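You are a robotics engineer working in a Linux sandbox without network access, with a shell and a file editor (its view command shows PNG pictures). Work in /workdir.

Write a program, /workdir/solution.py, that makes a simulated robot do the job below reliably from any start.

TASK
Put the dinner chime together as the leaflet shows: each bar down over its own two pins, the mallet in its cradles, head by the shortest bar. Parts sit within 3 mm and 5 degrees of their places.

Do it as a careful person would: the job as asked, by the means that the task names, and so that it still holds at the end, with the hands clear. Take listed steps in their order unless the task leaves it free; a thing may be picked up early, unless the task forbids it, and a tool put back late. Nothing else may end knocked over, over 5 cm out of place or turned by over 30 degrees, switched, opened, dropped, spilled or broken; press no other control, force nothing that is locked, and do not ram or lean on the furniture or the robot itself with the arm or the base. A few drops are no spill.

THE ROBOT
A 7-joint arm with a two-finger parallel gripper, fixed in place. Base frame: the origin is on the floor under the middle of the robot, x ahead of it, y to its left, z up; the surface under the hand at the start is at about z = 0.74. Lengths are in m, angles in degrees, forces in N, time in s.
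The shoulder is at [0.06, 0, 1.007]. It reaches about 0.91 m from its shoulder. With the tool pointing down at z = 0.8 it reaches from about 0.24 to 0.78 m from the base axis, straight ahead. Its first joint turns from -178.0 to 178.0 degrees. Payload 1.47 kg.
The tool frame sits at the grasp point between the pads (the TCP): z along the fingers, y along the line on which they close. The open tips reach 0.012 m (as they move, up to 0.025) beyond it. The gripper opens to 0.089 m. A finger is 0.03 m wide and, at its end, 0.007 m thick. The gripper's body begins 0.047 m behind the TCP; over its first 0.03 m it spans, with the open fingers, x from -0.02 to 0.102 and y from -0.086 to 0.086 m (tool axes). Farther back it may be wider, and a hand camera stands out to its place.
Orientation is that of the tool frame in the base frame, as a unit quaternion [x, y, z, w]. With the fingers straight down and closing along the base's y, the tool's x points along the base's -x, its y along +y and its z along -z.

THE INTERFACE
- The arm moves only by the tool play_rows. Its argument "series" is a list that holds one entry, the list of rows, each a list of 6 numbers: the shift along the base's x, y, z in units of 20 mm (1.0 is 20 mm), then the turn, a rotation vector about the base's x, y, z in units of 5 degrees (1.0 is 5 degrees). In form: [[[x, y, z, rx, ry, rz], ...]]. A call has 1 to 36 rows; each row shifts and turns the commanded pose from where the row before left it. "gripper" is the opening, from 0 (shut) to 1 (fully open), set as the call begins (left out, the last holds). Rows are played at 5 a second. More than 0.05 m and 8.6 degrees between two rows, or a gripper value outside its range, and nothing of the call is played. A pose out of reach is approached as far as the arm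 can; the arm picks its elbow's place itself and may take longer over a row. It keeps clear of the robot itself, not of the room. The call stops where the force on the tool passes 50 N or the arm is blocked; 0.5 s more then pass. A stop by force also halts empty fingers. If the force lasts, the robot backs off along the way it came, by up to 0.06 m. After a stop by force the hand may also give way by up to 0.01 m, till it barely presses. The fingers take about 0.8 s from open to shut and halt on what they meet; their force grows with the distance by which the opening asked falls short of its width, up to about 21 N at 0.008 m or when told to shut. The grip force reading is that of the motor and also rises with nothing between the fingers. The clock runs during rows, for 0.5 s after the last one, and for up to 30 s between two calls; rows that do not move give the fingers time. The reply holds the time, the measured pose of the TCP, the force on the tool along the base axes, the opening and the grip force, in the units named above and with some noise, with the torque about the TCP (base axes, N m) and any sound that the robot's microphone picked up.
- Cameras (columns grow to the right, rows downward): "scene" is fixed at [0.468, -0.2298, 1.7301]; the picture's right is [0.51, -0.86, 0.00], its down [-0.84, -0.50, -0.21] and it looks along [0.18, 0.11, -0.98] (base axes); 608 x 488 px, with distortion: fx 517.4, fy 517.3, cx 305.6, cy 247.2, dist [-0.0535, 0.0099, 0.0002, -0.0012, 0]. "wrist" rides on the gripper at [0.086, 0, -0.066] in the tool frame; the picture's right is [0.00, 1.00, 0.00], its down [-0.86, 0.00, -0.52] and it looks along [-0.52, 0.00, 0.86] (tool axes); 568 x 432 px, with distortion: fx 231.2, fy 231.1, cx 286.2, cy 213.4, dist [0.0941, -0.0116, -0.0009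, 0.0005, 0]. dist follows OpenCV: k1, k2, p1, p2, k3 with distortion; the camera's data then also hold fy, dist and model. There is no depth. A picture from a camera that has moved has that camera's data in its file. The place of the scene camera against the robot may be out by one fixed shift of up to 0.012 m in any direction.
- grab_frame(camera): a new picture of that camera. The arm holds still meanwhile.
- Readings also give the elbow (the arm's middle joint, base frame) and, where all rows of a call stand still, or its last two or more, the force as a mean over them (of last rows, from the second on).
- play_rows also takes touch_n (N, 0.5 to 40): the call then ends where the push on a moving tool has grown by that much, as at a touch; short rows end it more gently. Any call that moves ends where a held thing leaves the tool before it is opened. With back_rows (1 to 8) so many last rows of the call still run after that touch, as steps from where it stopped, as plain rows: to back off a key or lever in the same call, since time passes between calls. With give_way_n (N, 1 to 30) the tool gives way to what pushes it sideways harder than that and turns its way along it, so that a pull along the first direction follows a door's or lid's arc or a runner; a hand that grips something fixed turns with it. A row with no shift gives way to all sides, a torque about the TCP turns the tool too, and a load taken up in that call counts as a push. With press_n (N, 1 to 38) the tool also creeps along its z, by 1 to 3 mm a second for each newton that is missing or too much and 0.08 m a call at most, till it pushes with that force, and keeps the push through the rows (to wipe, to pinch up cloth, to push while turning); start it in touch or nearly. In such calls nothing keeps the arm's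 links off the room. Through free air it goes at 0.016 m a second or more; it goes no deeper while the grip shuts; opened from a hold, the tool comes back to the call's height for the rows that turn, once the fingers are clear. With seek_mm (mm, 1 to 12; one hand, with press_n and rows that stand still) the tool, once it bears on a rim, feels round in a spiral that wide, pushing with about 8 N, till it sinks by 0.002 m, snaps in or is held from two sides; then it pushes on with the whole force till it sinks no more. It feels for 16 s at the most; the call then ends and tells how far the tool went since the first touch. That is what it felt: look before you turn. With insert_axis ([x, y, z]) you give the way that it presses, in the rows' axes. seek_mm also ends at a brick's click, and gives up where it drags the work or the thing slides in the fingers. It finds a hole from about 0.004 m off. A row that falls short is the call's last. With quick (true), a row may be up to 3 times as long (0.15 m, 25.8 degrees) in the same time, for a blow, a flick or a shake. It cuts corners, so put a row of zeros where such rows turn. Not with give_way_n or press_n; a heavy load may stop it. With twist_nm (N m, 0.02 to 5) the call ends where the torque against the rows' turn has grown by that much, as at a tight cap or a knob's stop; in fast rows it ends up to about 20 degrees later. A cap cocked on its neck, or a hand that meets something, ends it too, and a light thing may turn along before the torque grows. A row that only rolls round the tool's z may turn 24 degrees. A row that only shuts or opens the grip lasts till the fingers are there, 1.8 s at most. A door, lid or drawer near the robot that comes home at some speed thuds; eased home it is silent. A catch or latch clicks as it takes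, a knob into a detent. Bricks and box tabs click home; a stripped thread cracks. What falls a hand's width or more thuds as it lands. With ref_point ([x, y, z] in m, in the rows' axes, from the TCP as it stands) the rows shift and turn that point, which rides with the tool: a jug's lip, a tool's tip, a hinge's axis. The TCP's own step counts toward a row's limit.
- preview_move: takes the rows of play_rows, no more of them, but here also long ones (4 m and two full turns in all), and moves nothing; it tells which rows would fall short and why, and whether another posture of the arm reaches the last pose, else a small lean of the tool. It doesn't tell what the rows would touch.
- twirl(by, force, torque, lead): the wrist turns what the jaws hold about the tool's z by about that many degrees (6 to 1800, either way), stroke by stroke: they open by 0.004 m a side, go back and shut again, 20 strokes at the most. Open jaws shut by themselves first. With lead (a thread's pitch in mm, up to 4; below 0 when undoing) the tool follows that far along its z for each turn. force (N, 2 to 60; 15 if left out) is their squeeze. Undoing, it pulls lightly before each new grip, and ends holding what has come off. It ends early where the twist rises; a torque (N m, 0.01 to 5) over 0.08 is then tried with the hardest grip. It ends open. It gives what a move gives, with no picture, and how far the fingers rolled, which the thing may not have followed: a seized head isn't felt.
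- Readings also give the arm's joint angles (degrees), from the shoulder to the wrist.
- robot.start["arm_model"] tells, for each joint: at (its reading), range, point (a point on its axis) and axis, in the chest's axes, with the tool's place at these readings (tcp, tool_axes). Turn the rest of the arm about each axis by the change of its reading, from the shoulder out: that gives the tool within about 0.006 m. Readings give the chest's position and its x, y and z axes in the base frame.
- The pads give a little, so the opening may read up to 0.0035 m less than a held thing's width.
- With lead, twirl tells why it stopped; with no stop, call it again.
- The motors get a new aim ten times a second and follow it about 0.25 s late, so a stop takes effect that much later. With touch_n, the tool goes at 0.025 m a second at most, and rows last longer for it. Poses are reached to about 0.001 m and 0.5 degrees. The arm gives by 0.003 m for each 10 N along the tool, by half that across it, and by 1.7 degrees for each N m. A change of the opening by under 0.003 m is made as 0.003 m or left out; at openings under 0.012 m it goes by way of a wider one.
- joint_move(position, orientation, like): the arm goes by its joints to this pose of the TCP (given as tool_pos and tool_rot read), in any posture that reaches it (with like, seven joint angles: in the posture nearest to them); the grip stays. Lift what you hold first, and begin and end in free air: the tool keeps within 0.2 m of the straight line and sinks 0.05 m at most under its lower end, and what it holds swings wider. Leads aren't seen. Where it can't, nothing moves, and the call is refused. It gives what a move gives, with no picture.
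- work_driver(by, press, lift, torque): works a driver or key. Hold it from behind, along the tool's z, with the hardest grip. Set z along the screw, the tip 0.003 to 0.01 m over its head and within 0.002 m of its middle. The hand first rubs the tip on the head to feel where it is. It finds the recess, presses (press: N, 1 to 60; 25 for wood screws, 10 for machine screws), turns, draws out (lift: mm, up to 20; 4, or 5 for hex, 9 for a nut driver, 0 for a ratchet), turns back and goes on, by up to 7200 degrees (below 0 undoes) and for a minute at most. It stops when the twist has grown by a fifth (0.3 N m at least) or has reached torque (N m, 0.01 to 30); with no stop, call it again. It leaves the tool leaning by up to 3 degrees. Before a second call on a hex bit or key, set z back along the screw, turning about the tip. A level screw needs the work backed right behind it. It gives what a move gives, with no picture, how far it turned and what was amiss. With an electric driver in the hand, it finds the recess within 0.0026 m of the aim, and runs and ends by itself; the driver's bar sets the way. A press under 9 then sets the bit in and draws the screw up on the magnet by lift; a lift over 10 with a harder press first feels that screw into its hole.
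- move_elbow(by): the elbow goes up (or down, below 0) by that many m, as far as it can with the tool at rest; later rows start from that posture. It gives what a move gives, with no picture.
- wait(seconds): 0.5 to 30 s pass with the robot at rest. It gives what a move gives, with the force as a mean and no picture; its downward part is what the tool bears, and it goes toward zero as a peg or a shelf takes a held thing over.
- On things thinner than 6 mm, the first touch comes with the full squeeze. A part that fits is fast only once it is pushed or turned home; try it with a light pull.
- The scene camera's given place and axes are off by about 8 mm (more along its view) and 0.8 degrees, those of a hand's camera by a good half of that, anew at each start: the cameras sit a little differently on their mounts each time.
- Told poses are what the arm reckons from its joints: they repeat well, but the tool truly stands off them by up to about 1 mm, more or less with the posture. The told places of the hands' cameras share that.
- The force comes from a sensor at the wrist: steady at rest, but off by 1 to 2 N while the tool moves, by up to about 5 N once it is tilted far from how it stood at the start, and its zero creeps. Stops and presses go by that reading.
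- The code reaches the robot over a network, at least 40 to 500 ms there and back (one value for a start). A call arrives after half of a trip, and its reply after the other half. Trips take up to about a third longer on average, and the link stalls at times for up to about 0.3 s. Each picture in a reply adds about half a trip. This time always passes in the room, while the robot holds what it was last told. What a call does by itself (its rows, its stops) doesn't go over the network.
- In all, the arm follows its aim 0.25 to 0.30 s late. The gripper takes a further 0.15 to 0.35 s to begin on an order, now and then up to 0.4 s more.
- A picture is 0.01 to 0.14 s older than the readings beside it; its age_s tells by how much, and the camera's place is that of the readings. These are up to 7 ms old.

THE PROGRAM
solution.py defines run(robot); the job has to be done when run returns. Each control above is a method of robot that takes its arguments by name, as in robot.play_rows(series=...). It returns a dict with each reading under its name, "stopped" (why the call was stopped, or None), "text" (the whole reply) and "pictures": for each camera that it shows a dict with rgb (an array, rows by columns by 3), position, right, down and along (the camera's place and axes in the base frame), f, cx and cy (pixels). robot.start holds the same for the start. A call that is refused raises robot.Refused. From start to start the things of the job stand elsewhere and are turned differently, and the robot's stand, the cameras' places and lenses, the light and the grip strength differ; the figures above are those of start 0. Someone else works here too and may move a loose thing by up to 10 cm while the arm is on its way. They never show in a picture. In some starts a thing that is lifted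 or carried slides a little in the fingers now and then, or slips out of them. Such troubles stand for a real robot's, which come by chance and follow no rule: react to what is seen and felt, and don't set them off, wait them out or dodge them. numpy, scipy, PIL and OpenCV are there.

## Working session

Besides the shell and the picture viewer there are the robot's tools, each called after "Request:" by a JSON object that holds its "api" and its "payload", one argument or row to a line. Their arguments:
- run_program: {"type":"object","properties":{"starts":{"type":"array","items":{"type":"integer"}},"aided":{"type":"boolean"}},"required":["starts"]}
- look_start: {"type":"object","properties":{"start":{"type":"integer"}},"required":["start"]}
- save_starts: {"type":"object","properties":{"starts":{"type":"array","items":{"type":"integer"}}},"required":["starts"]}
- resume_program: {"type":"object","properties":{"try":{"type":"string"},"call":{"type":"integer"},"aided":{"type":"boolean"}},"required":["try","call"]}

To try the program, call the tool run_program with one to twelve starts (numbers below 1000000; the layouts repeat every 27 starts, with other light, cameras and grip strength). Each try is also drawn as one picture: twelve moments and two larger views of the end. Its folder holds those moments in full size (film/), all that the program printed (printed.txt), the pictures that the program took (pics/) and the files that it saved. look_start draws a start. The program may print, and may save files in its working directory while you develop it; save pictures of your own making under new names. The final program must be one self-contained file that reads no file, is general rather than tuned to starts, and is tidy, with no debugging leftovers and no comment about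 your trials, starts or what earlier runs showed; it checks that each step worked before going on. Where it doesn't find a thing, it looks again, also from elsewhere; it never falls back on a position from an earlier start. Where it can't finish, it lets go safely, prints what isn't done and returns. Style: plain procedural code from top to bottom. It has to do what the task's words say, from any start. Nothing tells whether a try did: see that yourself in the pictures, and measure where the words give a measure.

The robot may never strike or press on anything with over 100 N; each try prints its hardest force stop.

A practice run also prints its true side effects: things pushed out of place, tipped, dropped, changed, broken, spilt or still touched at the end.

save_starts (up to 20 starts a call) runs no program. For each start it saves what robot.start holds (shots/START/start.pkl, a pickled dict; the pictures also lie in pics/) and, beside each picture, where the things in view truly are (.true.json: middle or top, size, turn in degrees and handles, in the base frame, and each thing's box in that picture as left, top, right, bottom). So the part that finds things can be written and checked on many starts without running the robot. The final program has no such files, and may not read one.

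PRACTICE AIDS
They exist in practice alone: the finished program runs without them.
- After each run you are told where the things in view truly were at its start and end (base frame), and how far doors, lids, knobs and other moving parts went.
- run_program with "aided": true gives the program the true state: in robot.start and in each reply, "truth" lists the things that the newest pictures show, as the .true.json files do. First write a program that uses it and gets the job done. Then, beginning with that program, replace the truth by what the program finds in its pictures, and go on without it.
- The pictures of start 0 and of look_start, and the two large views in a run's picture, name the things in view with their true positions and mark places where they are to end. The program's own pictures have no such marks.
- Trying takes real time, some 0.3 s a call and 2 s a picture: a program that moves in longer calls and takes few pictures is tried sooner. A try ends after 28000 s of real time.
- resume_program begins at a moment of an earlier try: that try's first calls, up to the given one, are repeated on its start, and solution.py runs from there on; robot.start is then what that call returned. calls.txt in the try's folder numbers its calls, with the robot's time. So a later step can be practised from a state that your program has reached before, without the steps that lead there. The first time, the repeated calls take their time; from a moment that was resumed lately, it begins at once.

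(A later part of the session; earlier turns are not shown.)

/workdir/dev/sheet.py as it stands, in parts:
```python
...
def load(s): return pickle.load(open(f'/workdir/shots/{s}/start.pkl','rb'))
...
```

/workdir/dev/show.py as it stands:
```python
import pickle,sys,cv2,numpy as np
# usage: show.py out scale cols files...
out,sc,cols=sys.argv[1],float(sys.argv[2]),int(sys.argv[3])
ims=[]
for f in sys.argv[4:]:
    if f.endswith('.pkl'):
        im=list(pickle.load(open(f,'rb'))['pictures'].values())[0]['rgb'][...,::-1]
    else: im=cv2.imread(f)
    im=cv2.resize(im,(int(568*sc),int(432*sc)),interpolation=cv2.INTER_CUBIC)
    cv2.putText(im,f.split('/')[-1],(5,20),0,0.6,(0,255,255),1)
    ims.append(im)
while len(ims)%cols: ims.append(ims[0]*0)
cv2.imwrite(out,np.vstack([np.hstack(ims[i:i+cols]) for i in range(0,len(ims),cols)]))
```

```bash
cd /workdir/dev; cat > t2.py <<'E'
from geo import *
for s in list(range(0,40,3)):
    d=pickle.load(open(f'/workdir/shots/{s}/start.pkl','rb'))
    c=d['pictures']['wrist']; R=Rot.from_quat(d['tool_rot']).as_matrix()
    print(s,np.round((c['position']-d['tool_pos'])@R,4),np.round(c['along']@R,4),c['f'],c['fy'],c['cx'],c['cy'],c['dist'],d['joint angles'][0],d['joint angles'][6],d['pictures']['scene']['f'],d['opening'])
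E
python3 t2.py
cat > base.py <<'E'
import numpy as np, cv2, pickle
from scipy.spatial.transform import Rotation as Rot
def att(h,pitch=0,roll=0):
    return Rot.from_euler('ZXY',[h,roll,-pitch],degrees=True)*Rot.from_euler('x',180,degrees=True)
class A: pass
def sync(r):
    A.p=np.array(r['tool_pos']); h,roll,mp=(Rot.from_quat(r['tool_rot'])*Rot.from_euler('x',180,degrees=True)).as_euler('ZXY',degrees=True)
    ref=np.degrees(np.arctan2(A.p[1],A.p[0]-0.06))-r['joint angles'][6]
    A.a=np.array([ref+(h-ref+180)%360-180,-mp,roll])
def init(robot):
    A.r=robot; A.last=robot.start; sync(robot.start); A.n=0
def rep(tag,r):
    M=Rot.from_quat(r['tool_rot'])
    print(tag,'t',r['time_s'],'err',np.round((np.array(r['tool_pos'])-A.p)*1000,1),np.round((M*att(*A.a).inv()).as_rotvec(degrees=True),2),r['stopped'],'F',r.get('mean force',r['ft_force']),'T',r['torque'],'op',r['opening'],r['grip_force'],'J',r['joint angles'])
    extra=[l for l in r['text'].split('\n') if not l.split(':')[0] in ('time_s','tool_pos','tool_rot','ft_force','mean force','torque','opening','grip_force','joint angles','elbow','chest position','chest axes',"joints allow a turn about the tool's z of",'taken')]
    if extra: print('    ',extra)
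def go(p=None,a=None,step=0.04,still=2,tag='',**kw):
    a=A.a if a is None else np.array(list(a)+[0]*(3-len(a)),float)
    p=A.p if p is None else np.array(p,float)
    n=int(max(1,np.ceil(np.linalg.norm(p-A.p)/step),np.ceil(np.linalg.norm(a-A.a)/7.5)))
    rows=[]
    for i in range(n):
        R0=att(*(A.a+(a-A.a)*i/n)); R1=att(*(A.a+(a-A.a)*(i+1)/n))
        rows.append(list((p-A.p)/n/0.02)+list((R1*R0.inv()).as_rotvec(degrees=True)/5))
    rows+=[[0]*6]*still
    for i in range(0,len(rows),36):
        r=A.r.play_rows(series=[[list(map(float,x)) for x in rows[i:i+36]]],**kw)
        if r['stopped']: break
    A.last=r; A.p=p; A.a=a
    rep('go '+tag+' '+str(np.round(p,4))+str(np.round(a,1)),r)
    if r['stopped'] or np.linalg.norm(np.array(r['tool_pos'])-p)>0.005: sync(r)
    return r
def grip(w,n=6):
    r=A.r.play_rows(series=[[[0.]*6]*n],gripper=float(np.clip(w/0.0887,0,1))); A.last=r; rep('grip %.3f'%w,r); return r
def snap(name,cam='wrist'):
    r=A.r.grab_frame(camera=cam)
    pickle.dump(r,open(name+'.pkl','wb'))
    if 'truth' in r: print('   ',[(t['name'],t['centre'],t['yaw'],t['tilt']) for t in r['truth']])
    return r
def truth(r,n):
    return [t for t in r['truth'] if t['name']==n][0]
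E
cat base.py > ../solution.py; cat >> ../solution.py <<'E'
def run(robot):
    init(robot)
    T={t['name']:t for t in robot.start['truth']}
    b=T['dinner chime box']; bc=np.array(b['centre']); ya=np.radians(b['yaw']); u=np.array([np.cos(ya),np.sin(ya),0]); v=np.array([-u[1],u[0],0])
    az=np.degrees(np.arctan2(bc[1],bc[0]-0.06))
    for k,(h,pt,z) in enumerate([(az-100,10,0.89),(az-60,25,0.87),(az,25,0.92),(az,25,0.85),(az,0,0.87),(az+60,25,0.87),(az+100,10,0.89)]):
        M=att(h,pt).as_matrix(); look=M@np.array([-0.5167,0,0.8561]); cam=M@np.array([0.0865,0,-0.0666])
        tgt=np.array([bc[0],bc[1],0.785]); c=tgt-look*((z+cam[2]-0.785)/-look[2])
        go(c-cam,[h,pt]); snap('cal%d'%k)
    t=T['long chime bar']; c=np.array(t['centre']); h=t['yaw']+90; pt=25
    M=att(h,pt).as_matrix(); e=att(h).as_matrix()[:,0]
    tcp=np.r_[c[:2],0.7495]-0.007*e+0.015*M[:,0]-0.0245*M[:,2]
    go(tcp+[0,0,0.12],[h,pt],gripper=0.62); snap('pre0')
    go(tcp+[0,0,0.04]); snap('pre1')
    go(tcp,step=0.01,touch_n=4); snap('pre2')
    grip(0.0); snap('held0')
    go(tcp+[0,0,0.01],step=0.005,still=4); snap('held1')
    go(tcp+[0,0,0.10],step=0.02,still=4); snap('held2')
    sl=bc+u*-0.023+v*0.02; h2=b['yaw']+90; M=att(h2,pt).as_matrix(); e=att(h2).as_matrix()[:,0]
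    tcp2=np.r_[sl[:2],0.7495+0.033]-0.007*e+0.015*M[:,0]-0.0245*M[:,2]
    go(tcp2+[0,0,0.07],[h2,pt],still=4); snap('over0')
    go(tcp2+[0,0,0.028],still=4); snap('over1')
    for d in ([0.0005,0,0],[0.0005,0,0],[-0.0005,0,0],[-0.0005,0,0],[0,0.0005,0],[0,0.0005,0],[0,-0.0005,0],[0,-0.0005,0]):
        go(A.p+d)
    go(a=A.a+[0.3,0,0]); go(a=A.a+[0.3,0,0]); go(a=A.a+[-0.3,0,0]); go(a=A.a+[-0.3,0,0])
    for i in range(14):
        r=go(A.p-[0,0,0.002],step=0.001,still=3)
        if i%2: snap('down%d'%i)
        if abs(r['mean force'][2])>8: break
    grip(0.041); snap('rel')
    go(A.p+[0,0,0.05]); snap('after')
E
```

```text
0 [ 0.0865 -0.0001 -0.0666] [-5.167e-01 -1.000e-04  8.561e-01] 231.2 231.1 286.2 213.4 [ 0.0941 -0.0116 -0.0009  0.0005  0.    ] -48.6 131.0 517.4 0.0887
3 [ 0.0863  0.     -0.0662] [-0.5165  0.0013  0.8563] 231.2 231.1 286.2 213.4 [ 0.0941 -0.0116 -0.0009  0.0005  0.    ] 75.0 -140.9 583.4 0.0888
6 [ 0.0864  0.0002 -0.0663] [-5.17e-01  3.00e-04  8.56e-01] 231.2 231.1 286.2 213.4 [ 0.0941 -0.0116 -0.0009  0.0005  0.    ] -47.3 131.5 517.4 0.0887
9 [ 0.0864 -0.0003 -0.0663] [-5.177e-01 -4.000e-04  8.555e-01] 231.2 231.1 286.2 213.4 [ 0.0941 -0.0116 -0.0009  0.0005  0.    ] 81.0 -139.6 616.2 0.0888
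12 [ 0.0865  0.0001 -0.0661] [-5.158e-01  6.000e-04  8.567e-01] 231.2 231.1 286.2 213.4 [ 0.0941 -0.0116 -0.0009  0.0005  0.    ] -41.4 139.2 493.1 0.0888
15 [ 0.0866 -0.0001 -0.0665] [-5.190e-01  7.000e-04  8.548e-01] 231.2 231.1 286.2 213.4 [ 0.0941 -0.0116 -0.0009  0.0005  0.    ] -43.8 150.0 443.1 0.0888
18 [ 0.0864  0.0001 -0.0665] [-5.175e-01 -2.000e-04  8.556e-01] 231.2 231.1 286.2 213.4 [ 0.0941 -0.0116 -0.0009  0.0005  0.    ] -36.1 141.1 409.4 0.0888
21 [ 0.0863  0.0003 -0.0661] [-0.5185 -0.0013  0.8551] 231.2 231.1 286.2 213.4 [ 0.0941 -0.0116 -0.0009  0.0005  0.    ] -44.0 156.5 493.3 0.0889
24 [ 0.0864  0.0002 -0.0664] [-5.157e-01  1.000e-04  8.567e-01] 231.2 231.1 286.2 213.4 [ 0.0941 -0.0116 -0.0009  0.0005  0.    ] 50.9 -142.2 525.6 0.0888
27 [ 0.0866  0.0002 -0.0663] [-0.5176 -0.0024  0.8557] 231.2 231.1 286.2 213.4 [ 0.0941 -0.0116 -0.0009  0.0005  0.    ] 69.9 -140.5 583.9 0.0887
30 [ 0.0864  0.0001 -0.0663] [-0.5163 -0.0014  0.8564] 231.2 231.1 286.2 213.4 [ 0.0941 -0.0116 -0.0009  0.0005  0.    ] 86.1 -144.8 603.9 0.0888
33 [ 0.0865  0.     -0.0665] [-0.5162  0.0009  0.8564] 231.2 231.1 286.2 213.4 [ 0.0941 -0.0116 -0.0009  0.0005  0.    ] -73.4 106.4 591.8 0.0888
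36 [ 0.0865  0.0003 -0.0663] [-0.5166 -0.0009  0.8562] 231.2 231.1 286.2 213.4 [ 0.0941 -0.0116 -0.0009  0.0005  0.    ] -55.2 125.0 466.7 0.0888
39 [ 0.0864 -0.0001 -0.0666] [-5.164e-01  8.000e-04  8.564e-01] 231.2 231.1 286.2 213.4 [ 0.0941 -0.0116 -0.0009  0.0005  0.    ] -32.0 148.2 450.9 0.0888
```

Request:
{"api": "run_program", "payload": {
  "starts": [0],
  "aided": true
}}

```text
start 0: the program ran to its end; ended at 90 s after 64 calls; force stops 0; side effects: none; picture: runs/004_start0/film.png
truly, at the start (base frame, m): dinner chime box middle [0.637, -0.178, 0.772], turned -91.0 degrees; longest chime bar middle [0.697, -0.474, 0.756], turned -86.0 degrees; long chime bar middle [0.683, 0.01, 0.756], turned -111.0 degrees; short chime bar middle [0.692, -0.404, 0.756], turned -86.0 degrees; shortest chime bar middle [0.708, 0.075, 0.756], turned -111.0 degrees; chime mallet middle [0.439, -0.37, 0.75], turned 79.0 degrees; right bar rest middle [0.65, -0.442, 0.754], turned -86.0 degrees
truly, at the end (base frame, m): dinner chime box middle [0.637, -0.178, 0.772], turned -91.0 degrees; longest chime bar middle [0.697, -0.474, 0.756], turned -86.0 degrees; long chime bar middle [0.657, -0.155, 0.794], turned -91.0 degrees; short chime bar middle [0.692, -0.404, 0.756], turned -86.0 degrees; shortest chime bar middle [0.708, 0.075, 0.756], turned -111.0 degrees; chime mallet middle [0.439, -0.37, 0.75], turned 79.0 degrees; left bar rest middle [0.695, 0.042, 0.746], turned -111.0 degrees; right bar rest middle [0.65, -0.442, 0.754], turned -86.0 degrees; leaflet middle [0.972, -0.133, 0.873], turned -91.0 degrees
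0.756], -86.0, 0), ('shortest chime bar', [0.708, 0.075, 0.756], -111.0, 0), ('chime mallet', [0.439, -0.37, 0.75], 79.0, 9), ('left bar rest', [0.695, 0.042, 0.746], -111.0, 0), ('right bar rest', [0.65, -0.442, 0.754], -86.0, 0), ('leaflet', [0.972, -0.133, 0.873], -91.0, 0)]
go  [ 0.6536 -0.1553  0.817 ][-1. 25.  0.] t 81.6 err [1.7 0.3 4.2] [-0.   -0.07 -0.06] None F [-1.35, 1.34, 6.48] T [-0.04, 0.14, -0.04] op 0.0319 21.4 J [-46.3, 31.3, 30.2, 115.7, -25.7, 14.0, 1.7]
go  [ 0.6536 -0.1553  0.815 ][-1. 25.  0.] t 83.6 err [1.9 0.2 6.1] [-0.11 -0.18 -0.08] None F [-2.88, 1.63, 9.52] T [-0.05, 0.15, -0.05] op 0.0319 21.0 J [-46.2, 31.4, 30.1, 115.7, -25.8, 13.9, 1.7]
    [('dinner chime box', [0.637, -0.178, 0.772], -91.0, 0), ('longest chime bar', [0.697, -0.474, 0.756], -86.0, 0), ('long chime bar', [0.658, -0.155, 0.794], -91.0, 0), ('short chime bar', [0.692, -0.404, 0.756], -86.0, 0), ('shortest chime bar', [0.708, 0.075, 0.756], -111.0, 0), ('chime mallet', [0.439, -0.37, 0.75], 79.0, 9), ('left bar rest', [0.695, 0.042, 0.746], -111.0, 0), ('right bar rest', [0.65, -0.442, 0.754], -86.0, 0), ('leaflet', [0.972, -0.133, 0.873], -91.0, 0)]
grip 0.041 t 87.2 err [-0.4  0.1  0.1] [ 0. -0. -0.] None F [-0.07, 0.4, 0.54] T [-0.05, 0.06, 0.0] op 0.0415 0.0 J [-46.3, 31.3, 30.1, 115.8, -25.7, 13.9, 1.7]
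    [('dinner chime box', [0.637, -0.178, 0.772], -91.0, 0), ('longest chime bar', [0.697, -0.474, 0.756], -86.0, 0), ('long chime bar', [0.657, -0.155, 0.794], -91.0, 0), ('short chime bar', [0.692, -0.404, 0.756], -86.0, 0), ('shortest chime bar', [0.708, 0.075, 0.756], -111.0, 0), ('chime mallet', [0.439, -0.37, 0.75], 79.0, 9), ('left bar rest', [0.695, 0.042, 0.746], -111.0, 0), ('right bar rest', [0.65, -0.442, 0.754], -86.0, 0), ('leaflet', [0.972, -0.133, 0.873], -91.0, 0)]
go  [ 0.6555 -0.1551  0.8711][-1.1 25.2 -0.1] t 89.2 err [-1.   0.5 -6.1] [ 0. -0. -0.] None F [-0.26, 0.54, 0.61] T [-0.05, 0.02, 0.01] op 0.0412 0.0 J [-50.6, 26.5, 35.7, 115.7, -20.9, 19.3, -1.6]
    [('dinner chime box', [0.637, -0.178, 0.772], -91.0, 0), ('longest chime bar', [0.697, -0.474, 0.756], -86.0, 0), ('long chime bar', [0.657, -0.155, 0.794], -91.0, 0), ('short chime bar', [0.692, -0.404, 0.756], -86.0, 0), ('shortest chime bar', [0.708, 0.075, 0.756], -111.0, 0), ('chime mallet', [0.439, -0.37, 0.75], 79.0, 9), ('left bar rest', [0.695, 0.042, 0.746], -111.0, 0), ('right bar rest', [0.65, -0.442, 0.754], -86.0, 0), ('leaflet', [0.972, -0.133, 0.873], -91.0, 0)]
```

```bash
cd /workdir/runs/004_start0; grep -v "dinner chime box\|^    \[('" printed.txt | cut -c1-200; python3 ../../dev/show.py /workdir/dev/a.png 1.1 3 cal0.pkl cal2.pkl cal5.pkl pre0.pkl pre1.pkl pre2.pkl held2.pkl over0.pkl over1.pkl down5.pkl rel.pkl after.pkl
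```

```text
go  [ 0.6379 -0.1763  0.89  ][-117.1   10.     0. ] t 2.9 err [0.7 0.2 0.6] [ 0.02 -0.17 -0.03] None F [0.66, 0.12, 0.21] T [0.05, 0.09, -0.01] op 0.0887 0.1 J [-25.4, 32.6, 15.5, 85.7, -19.5, 66.5, 1
go  [ 0.6302 -0.148   0.87  ][-77.1  25.    0. ] t 5.6 err [0.6 0.2 0.4] [ 0.29 -0.18  0.08] None F [0.16, 0.4, 0.87] T [0.05, 0.09, -0.03] op 0.0887 0.1 J [-21.5, 24.4, 15.4, 105.5, -40.5, 48.9, 96.0
go  [ 0.6127 -0.1705  0.92  ][-17.1  25.    0. ] t 8.7 err [ 0.3 -0.4  0.8] [-0.22 -0.09  0.01] None F [-0.11, 0.6, 0.63] T [-0.08, 0.07, -0.01] op 0.0887 0.1 J [-48.5, 11.3, 31.5, 122.8, -14.0, 22.8,
go  [ 0.6056 -0.1683  0.85  ][-17.1  25.    0. ] t 10.7 err [-0.2 -0.   0.8] [ 0.17  0.11 -0.02] None F [0.09, 0.6, 0.4] T [-0.06, 0.04, -0.02] op 0.0887 0.1 J [-45.6, 18.8, 26.7, 126.1, -27.5, 13.5, 
go  [ 0.6418 -0.1795  0.87  ][-17.1   0.    0. ] t 12.9 err [ 0.2 -0.1  0.3] [ 0.08 -0.24  0.01] None F [0.02, -0.23, 0.07] T [0.0, 0.02, 0.02] op 0.0887 0.1 J [-40.1, 35.4, 29.6, 88.8, -19.0, 60.7, 1
go  [ 0.6144 -0.1989  0.87  ][42.9 25.   0. ] t 16.2 err [ 0.7 -0.4  0.6] [ 0.03 -0.05 -0.08] None F [-0.18, 0.27, -0.36] T [-0.06, -0.04, 0.02] op 0.0887 0.0 J [-75.4, 37.8, 56.5, 107.5, -11.1, 40.8,
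go  [ 0.6368 -0.1799  0.89  ][82.9 10.   0. ] t 18.9 err [ 1.  -0.5  1. ] [ 0.15 -0.11 -0.03] None F [-0.03, -0.08, -0.36] T [0.05, 0.01, 0.03] op 0.0887 0.0 J [-58.7, 44.1, 53.4, 85.1, -25.9, 68.4, -
go  [0.6795 0.0113 0.898 ][-21.  25.   0.] t 23.2 err [1.  0.2 1.5] [ 0.   -0.13  0.12] None F [-0.02, 0.48, 0.52] T [-0.01, 0.03, 0.01] op 0.0548 0.1 J [-17.8, 21.3, 22.1, 110.3, -35.2, 30.7, 49.8]
go  [0.6795 0.0113 0.818 ][-21.  25.   0.] t 25.2 err [1.  0.6 0.3] [ 0.   -0.13  0.12] None F [0.17, 0.68, 0.35] T [-0.08, 0.08, -0.02] op 0.0548 0.0 J [-14.1, 29.9, 16.5, 111.0, -46.9, 22.6, 60.5]
go  [0.6795 0.0113 0.778 ][-21.  25.   0.] t 28.2 err [ 1.4 -0.1  0.6] [ 0.   -0.13  0.12] None F [0.01, 0.55, 0.51] T [-0.03, 0.06, 0.0] op 0.0548 0.1 J [-10.8, 34.7, 11.9, 109.8, -51.7, 18.6, 65.6]
grip 0.000 t 31.3 err [ 1.4 -0.1  0.7] [ 0.   -0.13  0.12] None F [0.02, 0.61, 0.53] T [-0.07, 0.01, -0.01] op 0.0319 20.8 J [-10.8, 34.7, 11.8, 109.9, -51.7, 18.6, 65.7]
go  [0.6795 0.0113 0.788 ][-21.  25.   0.] t 33.9 err [0.7 0.5 0.7] [ 0.   -0.13  0.12] None F [-0.1, 0.59, -0.61] T [-0.06, 0.07, -0.02] op 0.0319 20.6 J [-11.4, 33.3, 12.8, 110.4, -50.4, 19.5, 64.4]
go  [0.6795 0.0113 0.878 ][-21.  25.   0.] t 36.7 err [0.6 0.7 0.9] [ 0.   -0.13  0.12] None F [-0.1, 0.59, -0.54] T [-0.03, 0.06, 0.0] op 0.0319 20.9 J [-16.9, 23.2, 20.8, 111.0, -37.9, 28.5, 52.4]
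go  [ 0.6536 -0.1553  0.881 ][-1. 25.  0.] t 39.6 err [0.8 0.2 1.2] [-0.    0.04 -0.06] None F [-0.11, 0.3, -0.83] T [-0.02, 0.04, 0.01] op 0.0319 20.9 J [-53.0, 25.0, 38.6, 115.0, -19.8, 22.0, -2.3]
go  [ 0.6536 -0.1553  0.839 ][-1. 25.  0.] t 41.9 err [0.9 0.7 0.6] [-0.    0.04 -0.06] None F [0.12, 0.44, -1.05] T [-0.04, 0.02, 0.0] op 0.0319 21.2 J [-48.5, 29.3, 32.9, 115.8, -24.1, 16.6, 0.6]
go  [ 0.6541 -0.1553  0.839 ][-1. 25.  0.] t 43.6 err [0.4 0.7 0.7] [-0.    0.04 -0.06] None F [0.03, 0.48, -0.97] T [-0.09, 0.02, -0.02] op 0.0319 20.7 J [-48.5, 29.3, 33.0, 115.8, -24.1, 16.6, 0.6]
go  [ 0.6546 -0.1553  0.839 ][-1. 25.  0.] t 45.0 err [ 1.5 -0.1  0.5] [-0.    0.04 -0.06] None F [-0.11, 0.53, -0.88] T [-0.05, 0.04, 0.0] op 0.0319 20.7 J [-48.3, 29.6, 32.8, 115.4, -24.1, 16.7, 0.6
go  [ 0.6541 -0.1553  0.839 ][-1. 25.  0.] t 46.3 err [0.7 0.5 1.4] [-0.    0.04 -0.06] None F [-0.11, 0.52, -0.83] T [-0.01, 0.05, 0.02] op 0.0319 20.6 J [-48.5, 29.3, 33.0, 115.7, -24.0, 16.7, 0.5]
go  [ 0.6536 -0.1553  0.839 ][-1. 25.  0.] t 47.6 err [1.3 0.5 1. ] [-0.    0.04 -0.06] None F [-0.08, 0.46, -0.84] T [-0.06, 0.0, 0.01] op 0.0319 21.1 J [-48.5, 29.3, 32.9, 115.7, -24.1, 16.6, 0.6]
go  [ 0.6536 -0.1548  0.839 ][-1. 25.  0.] t 49.0 err [ 1.3 -0.   1. ] [-0.    0.04 -0.06] None F [-0.05, 0.51, -0.85] T [-0.05, 0.07, 0.01] op 0.0319 20.6 J [-48.5, 29.3, 32.9, 115.7, -24.1, 16.6, 0.
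go  [ 0.6536 -0.1543  0.839 ][-1. 25.  0.] t 50.3 err [0.6 0.1 0.6] [-0.    0.04 -0.06] None F [0.01, 0.6, -0.81] T [-0.06, 0.05, 0.0] op 0.0319 21.1 J [-48.4, 29.2, 32.9, 115.9, -24.1, 16.5, 0.7]
go  [ 0.6536 -0.1548  0.839 ][-1. 25.  0.] t 51.6 err [0.6 0.6 0.5] [-0.    0.04 -0.06] None F [0.02, 0.59, -0.79] T [-0.05, 0.08, 0.01] op 0.0319 20.7 J [-48.4, 29.2, 32.9, 115.9, -24.1, 16.5, 0.7]
go  [ 0.6536 -0.1553  0.839 ][-1. 25.  0.] t 53.0 err [1.2 0.3 1.1] [-0.    0.04 -0.06] None F [-0.14, 0.59, -0.84] T [-0.08, 0.01, 0.0] op 0.0319 20.8 J [-48.5, 29.3, 33.0, 115.7, -24.0, 16.7, 0.5]
go  [ 0.6536 -0.1553  0.839 ][-0.7 25.   0. ] t 54.3 err [1.3 0.2 0.9] [-0.01  0.04  0.23] None F [-0.15, 0.62, -0.81] T [-0.06, 0.02, 0.0] op 0.0319 20.3 J [-48.8, 29.5, 33.3, 115.6, -23.9, 16.7, -0.
go  [ 0.6536 -0.1553  0.839 ][-0.4 25.   0. ] t 55.7 err [1.3 0.2 0.8] [ 0.01  0.04 -0.18] None F [-0.16, 0.54, -0.82] T [-0.05, 0.04, 0.01] op 0.0319 20.8 J [-48.8, 29.5, 33.3, 115.6, -23.9, 16.7, -0
go  [ 0.6536 -0.1553  0.839 ][-0.7 25.   0. ] t 57.0 err [1.3 0.2 0.8] [0.01 0.04 0.12] None F [-0.15, 0.59, -0.83] T [-0.08, 0.03, -0.01] op 0.0319 21.4 J [-48.8, 29.5, 33.3, 115.6, -23.9, 16.7, -0.1
go  [ 0.6536 -0.1553  0.839 ][-1. 25.  0.] t 58.4 err [1.3 0.3 0.5] [-0.    0.04 -0.06] None F [-0.17, 0.51, -0.9] T [-0.07, -0.04, 0.01] op 0.0319 20.8 J [-48.4, 29.4, 32.9, 115.6, -24.1, 16.6, 0.6]
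go  [ 0.6536 -0.1553  0.837 ][-1. 25.  0.] t 60.4 err [1.5 0.3 1.3] [-0.    0.04 -0.06] None F [-0.21, 0.56, -0.82] T [-0.06, -0.01, 0.02] op 0.0319 21.1 J [-48.2, 29.5, 32.7, 115.6, -24.2, 16.5, 0.7]
go  [ 0.6536 -0.1553  0.835 ][-1. 25.  0.] t 62.3 err [1.6 0.4 0.4] [-0.    0.04 -0.06] None F [-0.19, 0.45, -0.8] T [-0.03, -0.04, 0.01] op 0.0319 20.9 J [-47.9, 29.8, 32.3, 115.6, -24.4, 16.1, 0.8]
go  [ 0.6536 -0.1553  0.833 ][-1. 25.  0.] t 64.7 err [1.1 0.5 0.9] [-0.    0.04 -0.06] None F [-0.22, 0.58, -0.87] T [-0.07, 0.01, 0.0] op 0.0319 20.4 J [-47.8, 30.0, 32.1, 115.7, -24.6, 15.9, 0.9]
go  [ 0.6536 -0.1553  0.831 ][-1. 25.  0.] t 66.6 err [1.5 0.2 0.6] [-0.    0.04 -0.06] None F [-0.16, 0.48, -0.84] T [-0.02, 0.02, 0.02] op 0.0319 21.2 J [-47.5, 30.2, 31.8, 115.6, -24.8, 15.6, 1.0]
go  [ 0.6536 -0.1553  0.829 ][-1. 25.  0.] t 68.9 err [ 1.3 -0.1  0.5] [-0.    0.04 -0.06] None F [-0.18, 0.4, -0.81] T [-0.04, 0.05, 0.0] op 0.0319 20.6 J [-47.3, 30.4, 31.5, 115.6, -24.9, 15.4, 1.1]
go  [ 0.6536 -0.1553  0.827 ][-1. 25.  0.] t 70.9 err [ 1.1  0.7 -0.1] [-0.    0.04 -0.06] None F [0.03, 0.41, -0.91] T [-0.03, 0.02, 0.02] op 0.0319 20.4 J [-46.9, 30.6, 31.1, 115.8, -25.2, 15.0, 1.4
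go  [ 0.6536 -0.1553  0.825 ][-1. 25.  0.] t 73.2 err [1.4 1.  0.6] [-0.    0.04 -0.06] None F [-0.21, 0.48, -0.71] T [-0.08, 0.02, 0.0] op 0.0319 20.9 J [-46.8, 30.8, 30.9, 115.8, -25.3, 14.8, 1.5]
go  [ 0.6536 -0.1553  0.823 ][-1. 25.  0.] t 75.1 err [1.1 0.3 0.1] [-0.    0.04 -0.06] None F [0.21, 0.55, -0.76] T [-0.04, 0.04, 0.02] op 0.0319 21.3 J [-46.6, 31.1, 30.6, 115.7, -25.5, 14.5, 1.6]
go  [ 0.6536 -0.1553  0.821 ][-1. 25.  0.] t 77.4 err [1.4 0.5 0.4] [-0.    0.04 -0.06] None F [-0.13, 0.45, -0.59] T [-0.04, 0.05, 0.01] op 0.0319 20.5 J [-46.4, 31.3, 30.3, 115.7, -25.6, 14.3, 1.7]
go  [ 0.6536 -0.1553  0.819 ][-1. 25.  0.] t 79.3 err [1.7 0.4 2.2] [-0.   -0.07 -0.06] None F [0.32, 1.04, 3.32] T [-0.03, 0.09, 0.04] op 0.0319 20.6 J [-46.3, 31.3, 30.2, 115.7, -25.7, 14.1, 1.7]
go  [ 0.6536 -0.1553  0.817 ][-1. 25.  0.] t 81.6 err [1.7 0.3 4.2] [-0.   -0.07 -0.06] None F [-1.35, 1.34, 6.48] T [-0.04, 0.14, -0.04] op 0.0319 21.4 J [-46.3, 31.3, 30.2, 115.7, -25.7, 14.0, 1.7]
go  [ 0.6536 -0.1553  0.815 ][-1. 25.  0.] t 83.6 err [1.9 0.2 6.1] [-0.11 -0.18 -0.08] None F [-2.88, 1.63, 9.52] T [-0.05, 0.15, -0.05] op 0.0319 21.0 J [-46.2, 31.4, 30.1, 115.7, -25.8, 13.9, 1.7]
grip 0.041 t 87.2 err [-0.4  0.1  0.1] [ 0. -0. -0.] None F [-0.07, 0.4, 0.54] T [-0.05, 0.06, 0.0] op 0.0415 0.0 J [-46.3, 31.3, 30.1, 115.8, -25.7, 13.9, 1.7]
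go  [ 0.6555 -0.1551  0.8711][-1.1 25.2 -0.1] t 89.2 err [-1.   0.5 -6.1] [ 0. -0. -0.] None F [-0.26, 0.54, 0.61] T [-0.05, 0.02, 0.01] op 0.0412 0.0 J [-50.6, 26.5, 35.7, 115.7, -20.9, 19.3, -1.6]
```

View /workdir/dev/a.png

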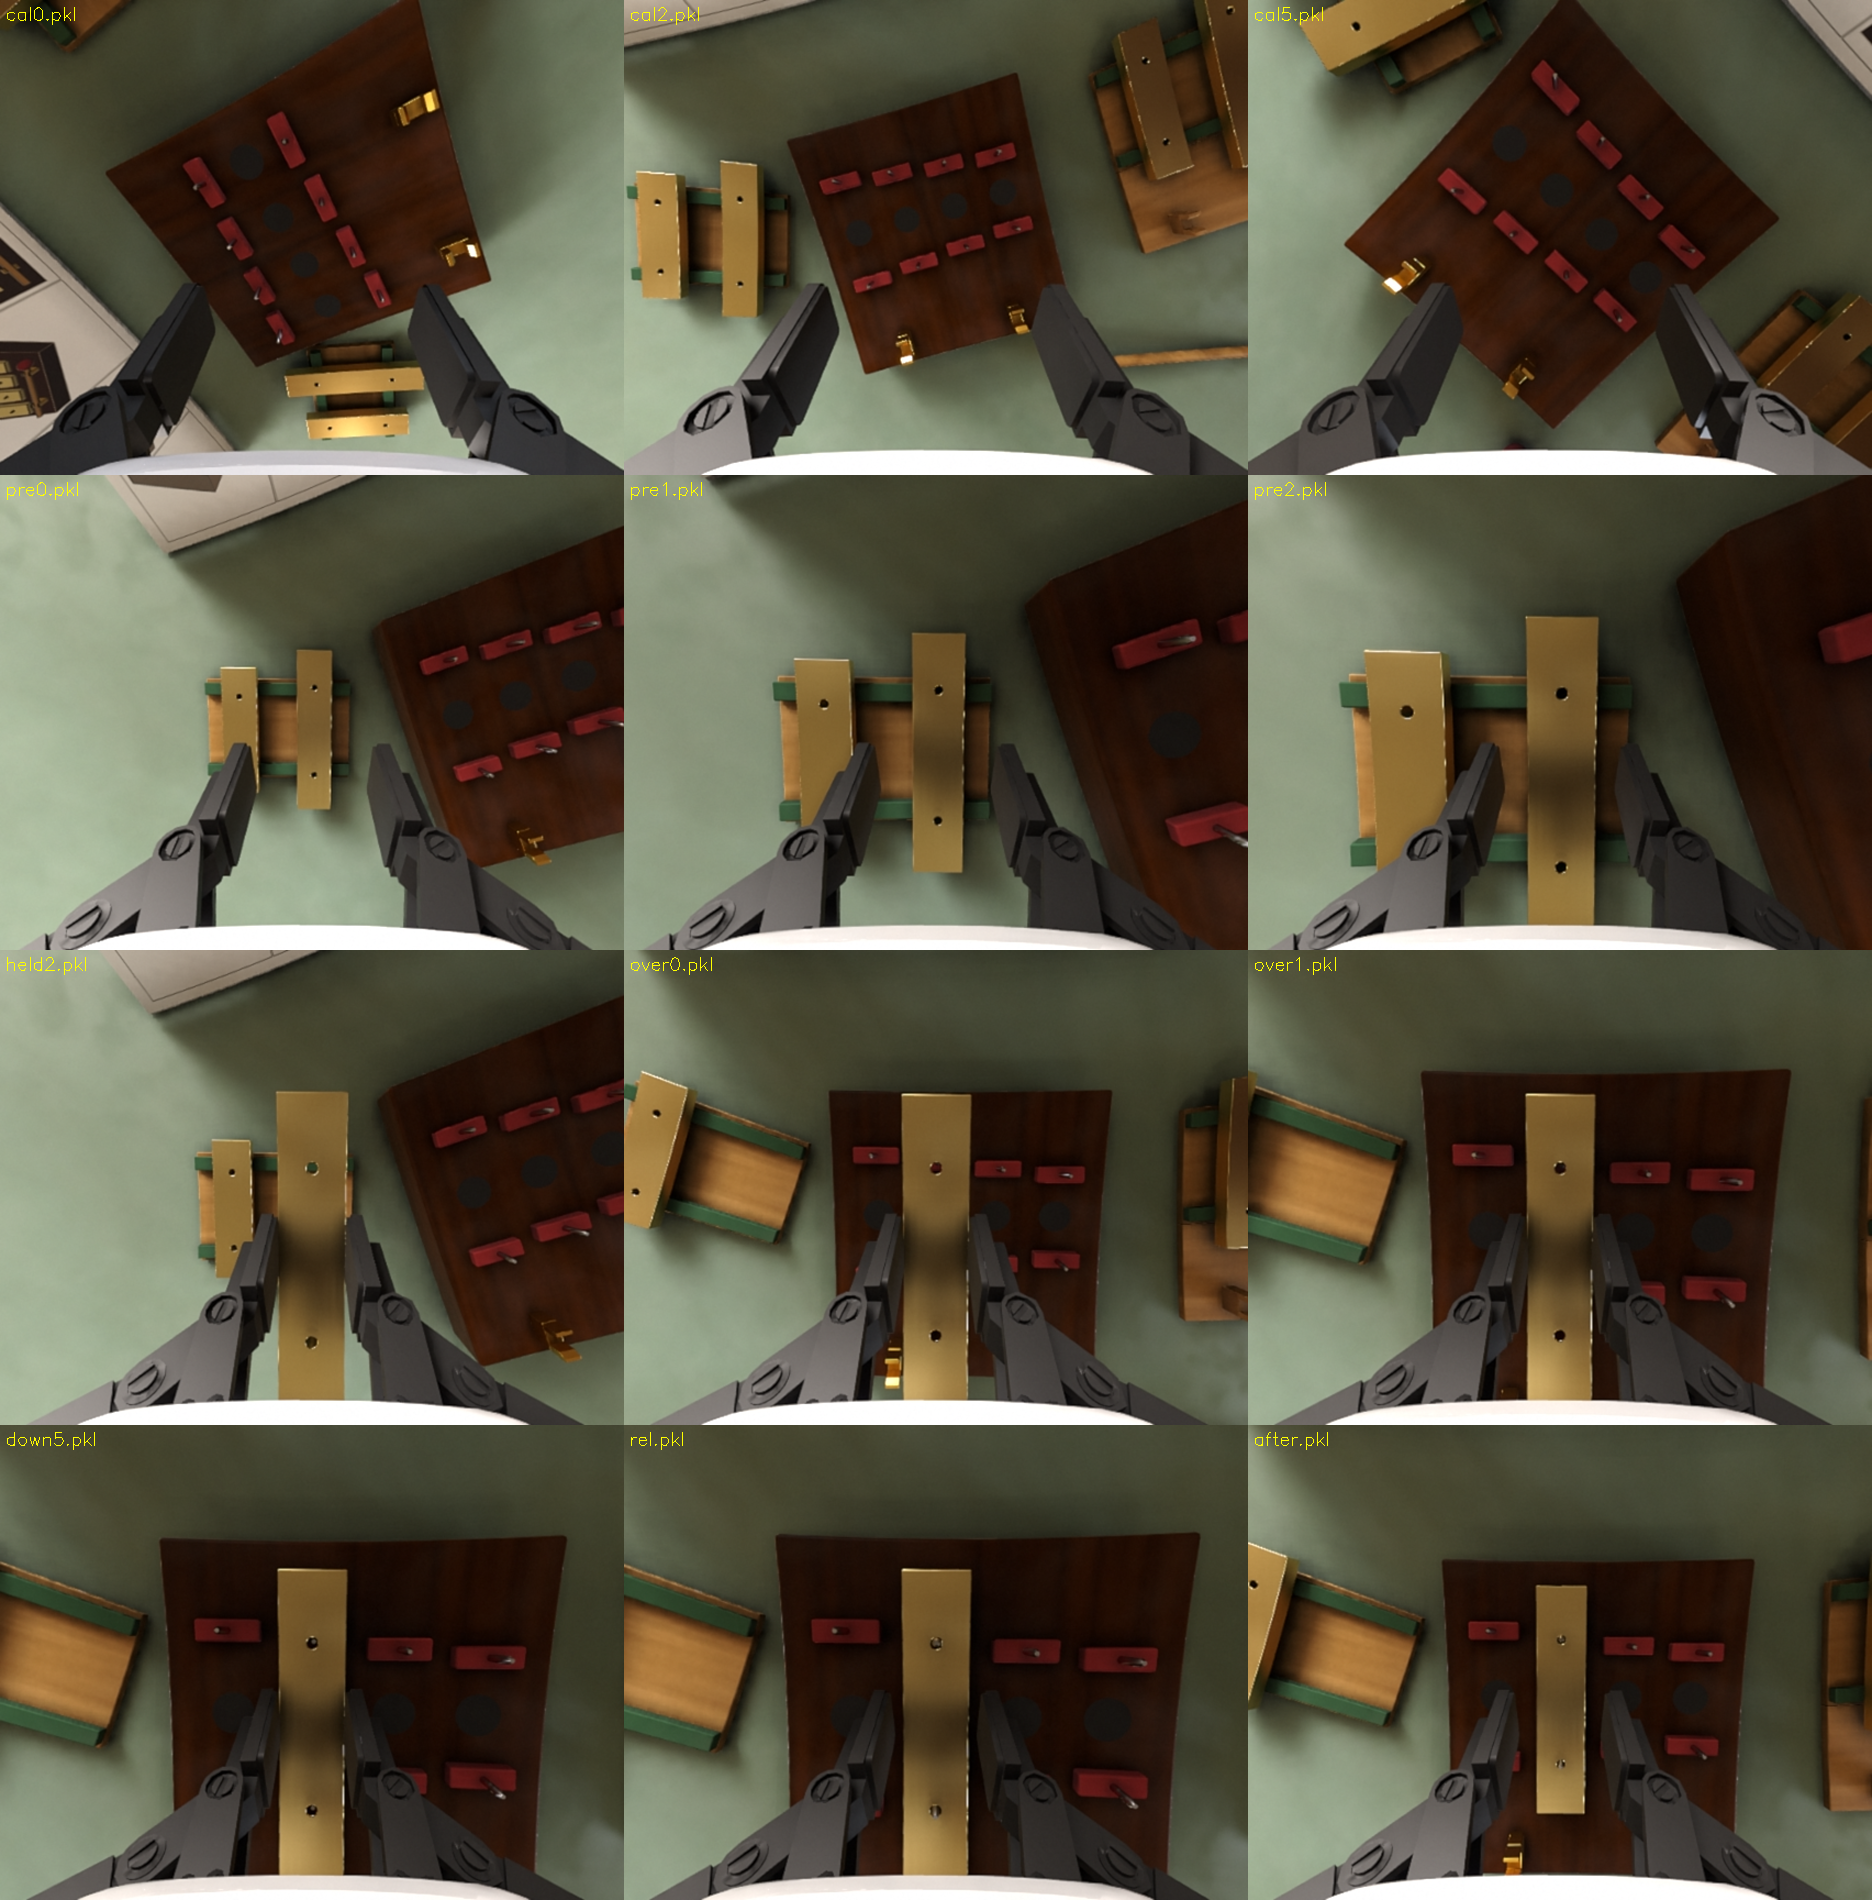

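```bash
cd /workdir/dev; cat base.py > ../solution.py; cat >> ../solution.py <<'E'
def gp(c,h,off,pt,mis,roll,zc):
    a=[h-mis,pt,-roll]; M=att(*a).as_matrix(); e=att(h).as_matrix()[:,0]
    return np.r_[c[:2],zc]+off*e+0.015*M[:,0]-0.0245*M[:,2],a
def run(robot):
    init(robot)
    T={t['name']:t for t in robot.start['truth']}
    t=T['longest chime bar']; c=np.array(t['centre']); h=t['yaw']+90
    go([0.55,-0.35,0.92],[0,30])
    go([0.62,-0.45,0.87],[-30,35]); snap('look0')
    go([0.66,-0.49,0.84],[-30,40]); snap('look1')
    tcp,a=gp(c,h,-0.068,45,23,0,0.7485)
    go(tcp+[-0.005,0.005,0.04],a,gripper=0.85); snap('pre1')
    go(tcp,step=0.01,touch_n=4); snap('pre2')
    for w in (0.06,0.05,0.042,0.036,0.0):
        grip(w,4); snap('cl%d'%(w*1000))
    go(tcp+[0,0,0.01],step=0.005,still=4); snap('held1')
    go(tcp+[-0.01,0.01,0.05],step=0.02,still=4); snap('held2')
    go(tcp+[-0.05,0.02,0.10],step=0.02,still=4); snap('held3')
    tcp2,a2=gp(np.array([0.45,-0.52]),-30,-0.068,45,0,0,0.7365)
    go(tcp2+[0,0,0.06],a2); snap('held4')
    go(tcp2+[0,0,0.015],a2); snap('held5')
    go(tcp2-[0,0,0.002],step=0.002,touch_n=3); snap('held6')
    grip(0.05); r=snap('rel')
    go(A.p+[0,0,0.08],[-30,25]); r=snap('rel2')
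    t=truth(r,'longest chime bar'); c=np.array(t['centre']); h=(t['yaw']+180)%180-90
    tcp,a=gp(c,h,-0.007,25,0,0,0.741)
    go(tcp+[0,0,0.04],a,gripper=0.5); snap('re0')
    go(tcp-[0,0,0.004],step=0.002,touch_n=3); snap('re1')
    go(A.p+[0,0,0.002])
    grip(0); snap('re2')
    go(A.p+[0,0,0.05]); snap('re3')
    go(A.p-[0,0,0.055],step=0.002,touch_n=3); grip(0.05); go(A.p+[0,0,0.1])
    t=T['chime mallet']; c=np.array(t['centre']); h=t['yaw']
    for pt in (25,):
        tcp,a=gp(c,h,0.015,pt,0,0,0.742)
        go(tcp+[0,0,0.12],a,gripper=0.45); snap('m0')
        go(tcp+[0,0,0.04],a); snap('m1')
        go(tcp,step=0.004,touch_n=3); snap('m2')
        grip(0); snap('m3')
        go(A.p+[0,0,0.12],still=4); snap('m4')
        b=T['dinner chime box']; bc=np.array(b['centre']); ya=np.radians(b['yaw']); u=np.array([np.cos(ya),np.sin(ya),0]); v=np.array([-u[1],u[0],0])
        tcp,a=gp(bc-0.093*v,b['yaw'],0.015,pt-3,0,0,0.789)
        go(tcp+[0,0,0.06],a); snap('m5')
        go(tcp+[0,0,0.022],a); snap('m6')
        go(tcp-[0,0,0.008],step=0.002,touch_n=2); snap('m7')
        grip(0.03); snap('m8')
        go(A.p+[0,0,0.06]); snap('m9')
E
```

```text
(no output)
```

Request:
{"api": "run_program", "payload": {
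  "starts": [23],
  "aided": true
}}

```text
start 23: the program ran to its end; ended at 99 s after 67 calls; force stops 0; side effects: none; picture: runs/005_start23/film.png
truly, at the start (base frame, m): dinner chime box middle [0.65, -0.211, 0.772], turned -91.0 degrees; longest chime bar middle [0.751, -0.476, 0.756], turned -57.0 degrees; long chime bar middle [0.685, -0.04, 0.756], turned -92.0 degrees; short chime bar middle [0.713, -0.417, 0.756], turned -57.0 degrees; shortest chime bar middle [0.687, 0.03, 0.756], turned -92.0 degrees; chime mallet middle [0.406, -0.326, 0.75], turned -106.0 degrees; left bar rest middle [0.686, -0.005, 0.746], turned -92.0 degrees
truly, at the end (base frame, m): dinner chime box middle [0.65, -0.211, 0.772], turned -91.0 degrees; longest chime bar middle [0.452, -0.521, 0.744], turned -120.0 degrees; long chime bar middle [0.685, -0.04, 0.756], turned -92.0 degrees; short chime bar middle [0.714, -0.418, 0.756], turned -57.0 degrees; shortest chime bar middle [0.687, 0.03, 0.756], turned -92.0 degrees; chime mallet middle [0.557, -0.21, 0.8], turned -91.0 degrees; left bar rest middle [0.686, -0.005, 0.746], turned -92.0 degrees; right bar rest middle [0.695, -0.471, 0.754], turned -57.0 degrees; leaflet middle [0.958, -0.278, 0.873], turned -91.0 degrees
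1, 0.82], -91.0, 7), ('left bar rest', [0.686, -0.005, 0.746], -92.0, 0), ('right bar rest', [0.695, -0.471, 0.754], -57.0, 0), ('leaflet', [0.958, -0.278, 0.873], -91.0, 0)]
go  [ 0.5567 -0.2291  0.8093][-91.  22.   0.] t 93.6 err [ 0.2  0.7 11. ] [ 0.08 -0.41  0.17] stopped in row 12: the force on the tool changed by as much as was asked; the commanded pose now lies on the row's line, as far along as the tool got F [1.0, 0.2, -0.8] T [0.01, -0.04, 0.02] op 0.0101 27.6 J [44.8, 54.3, -70.8, 114.9, 44.1, 43.7, 45.5]
     ["stopped in row 12: the force on the tool changed by as much as was asked; the commanded pose now lies on the row's line, as far along as the tool got"]
    [('dinner chime box', [0.65, -0.211, 0.772], -91.0, 0), ('longest chime bar', [0.452, -0.521, 0.744], -120.0, 0), ('long chime bar', [0.685, -0.04, 0.756], -92.0, 0), ('short chime bar', [0.714, -0.418, 0.756], -57.0, 0), ('shortest chime bar', [0.687, 0.03, 0.756], -92.0, 0), ('chime mallet', [0.557, -0.21, 0.8], -91.0, 7), ('left bar rest', [0.686, -0.005, 0.746], -92.0, 0), ('right bar rest', [0.695, -0.471, 0.754], -57.0, 0), ('leaflet', [0.958, -0.278, 0.873], -91.0, 0)]
grip 0.030 t 96.5 err [-0.9  0.  -0.1] [ 0. -0.  0.] None F [0.66, -0.33, -0.24] T [0.06, 0.02, -0.02] op 0.03 0.1 J [45.0, 54.3, -70.9, 115.2, 44.1, 43.5, 45.4]
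    [('dinner chime box', [0.65, -0.211, 0.772], -91.0, 0), ('longest chime bar', [0.452, -0.521, 0.744], -120.0, 0), ('long chime bar', [0.685, -0.04, 0.756], -92.0, 0), ('short chime bar', [0.714, -0.418, 0.756], -57.0, 0), ('shortest chime bar', [0.687, 0.03, 0.756], -92.0, 0), ('chime mallet', [0.557, -0.21, 0.8], -91.0, 7), ('left bar rest', [0.686, -0.005, 0.746], -92.0, 0), ('right bar rest', [0.695, -0.471, 0.754], -57.0, 0), ('leaflet', [0.958, -0.278, 0.873], -91.0, 0)]
go  [ 0.5569 -0.2284  0.8803][-90.8  21.9   0.4] t 98.3 err [-0.4 -0.2 -0. ] [ 0. -0.  0.] None F [-0.25, -0.08, -0.17] T [0.04, -0.02, -0.02] op 0.03 0.1 J [48.6, 50.4, -78.2, 113.5, 38.3, 49.8, 46.7]
    [('dinner chime box', [0.65, -0.211, 0.772], -91.0, 0), ('longest chime bar', [0.452, -0.521, 0.744], -120.0, 0), ('long chime bar', [0.685, -0.04, 0.756], -92.0, 0), ('short chime bar', [0.714, -0.418, 0.756], -57.0, 0), ('shortest chime bar', [0.687, 0.03, 0.756], -92.0, 0), ('chime mallet', [0.557, -0.21, 0.8], -91.0, 7), ('left bar rest', [0.686, -0.005, 0.746], -92.0, 0), ('right bar rest', [0.695, -0.471, 0.754], -57.0, 0), ('leaflet', [0.958, -0.278, 0.873], -91.0, 0)]
```

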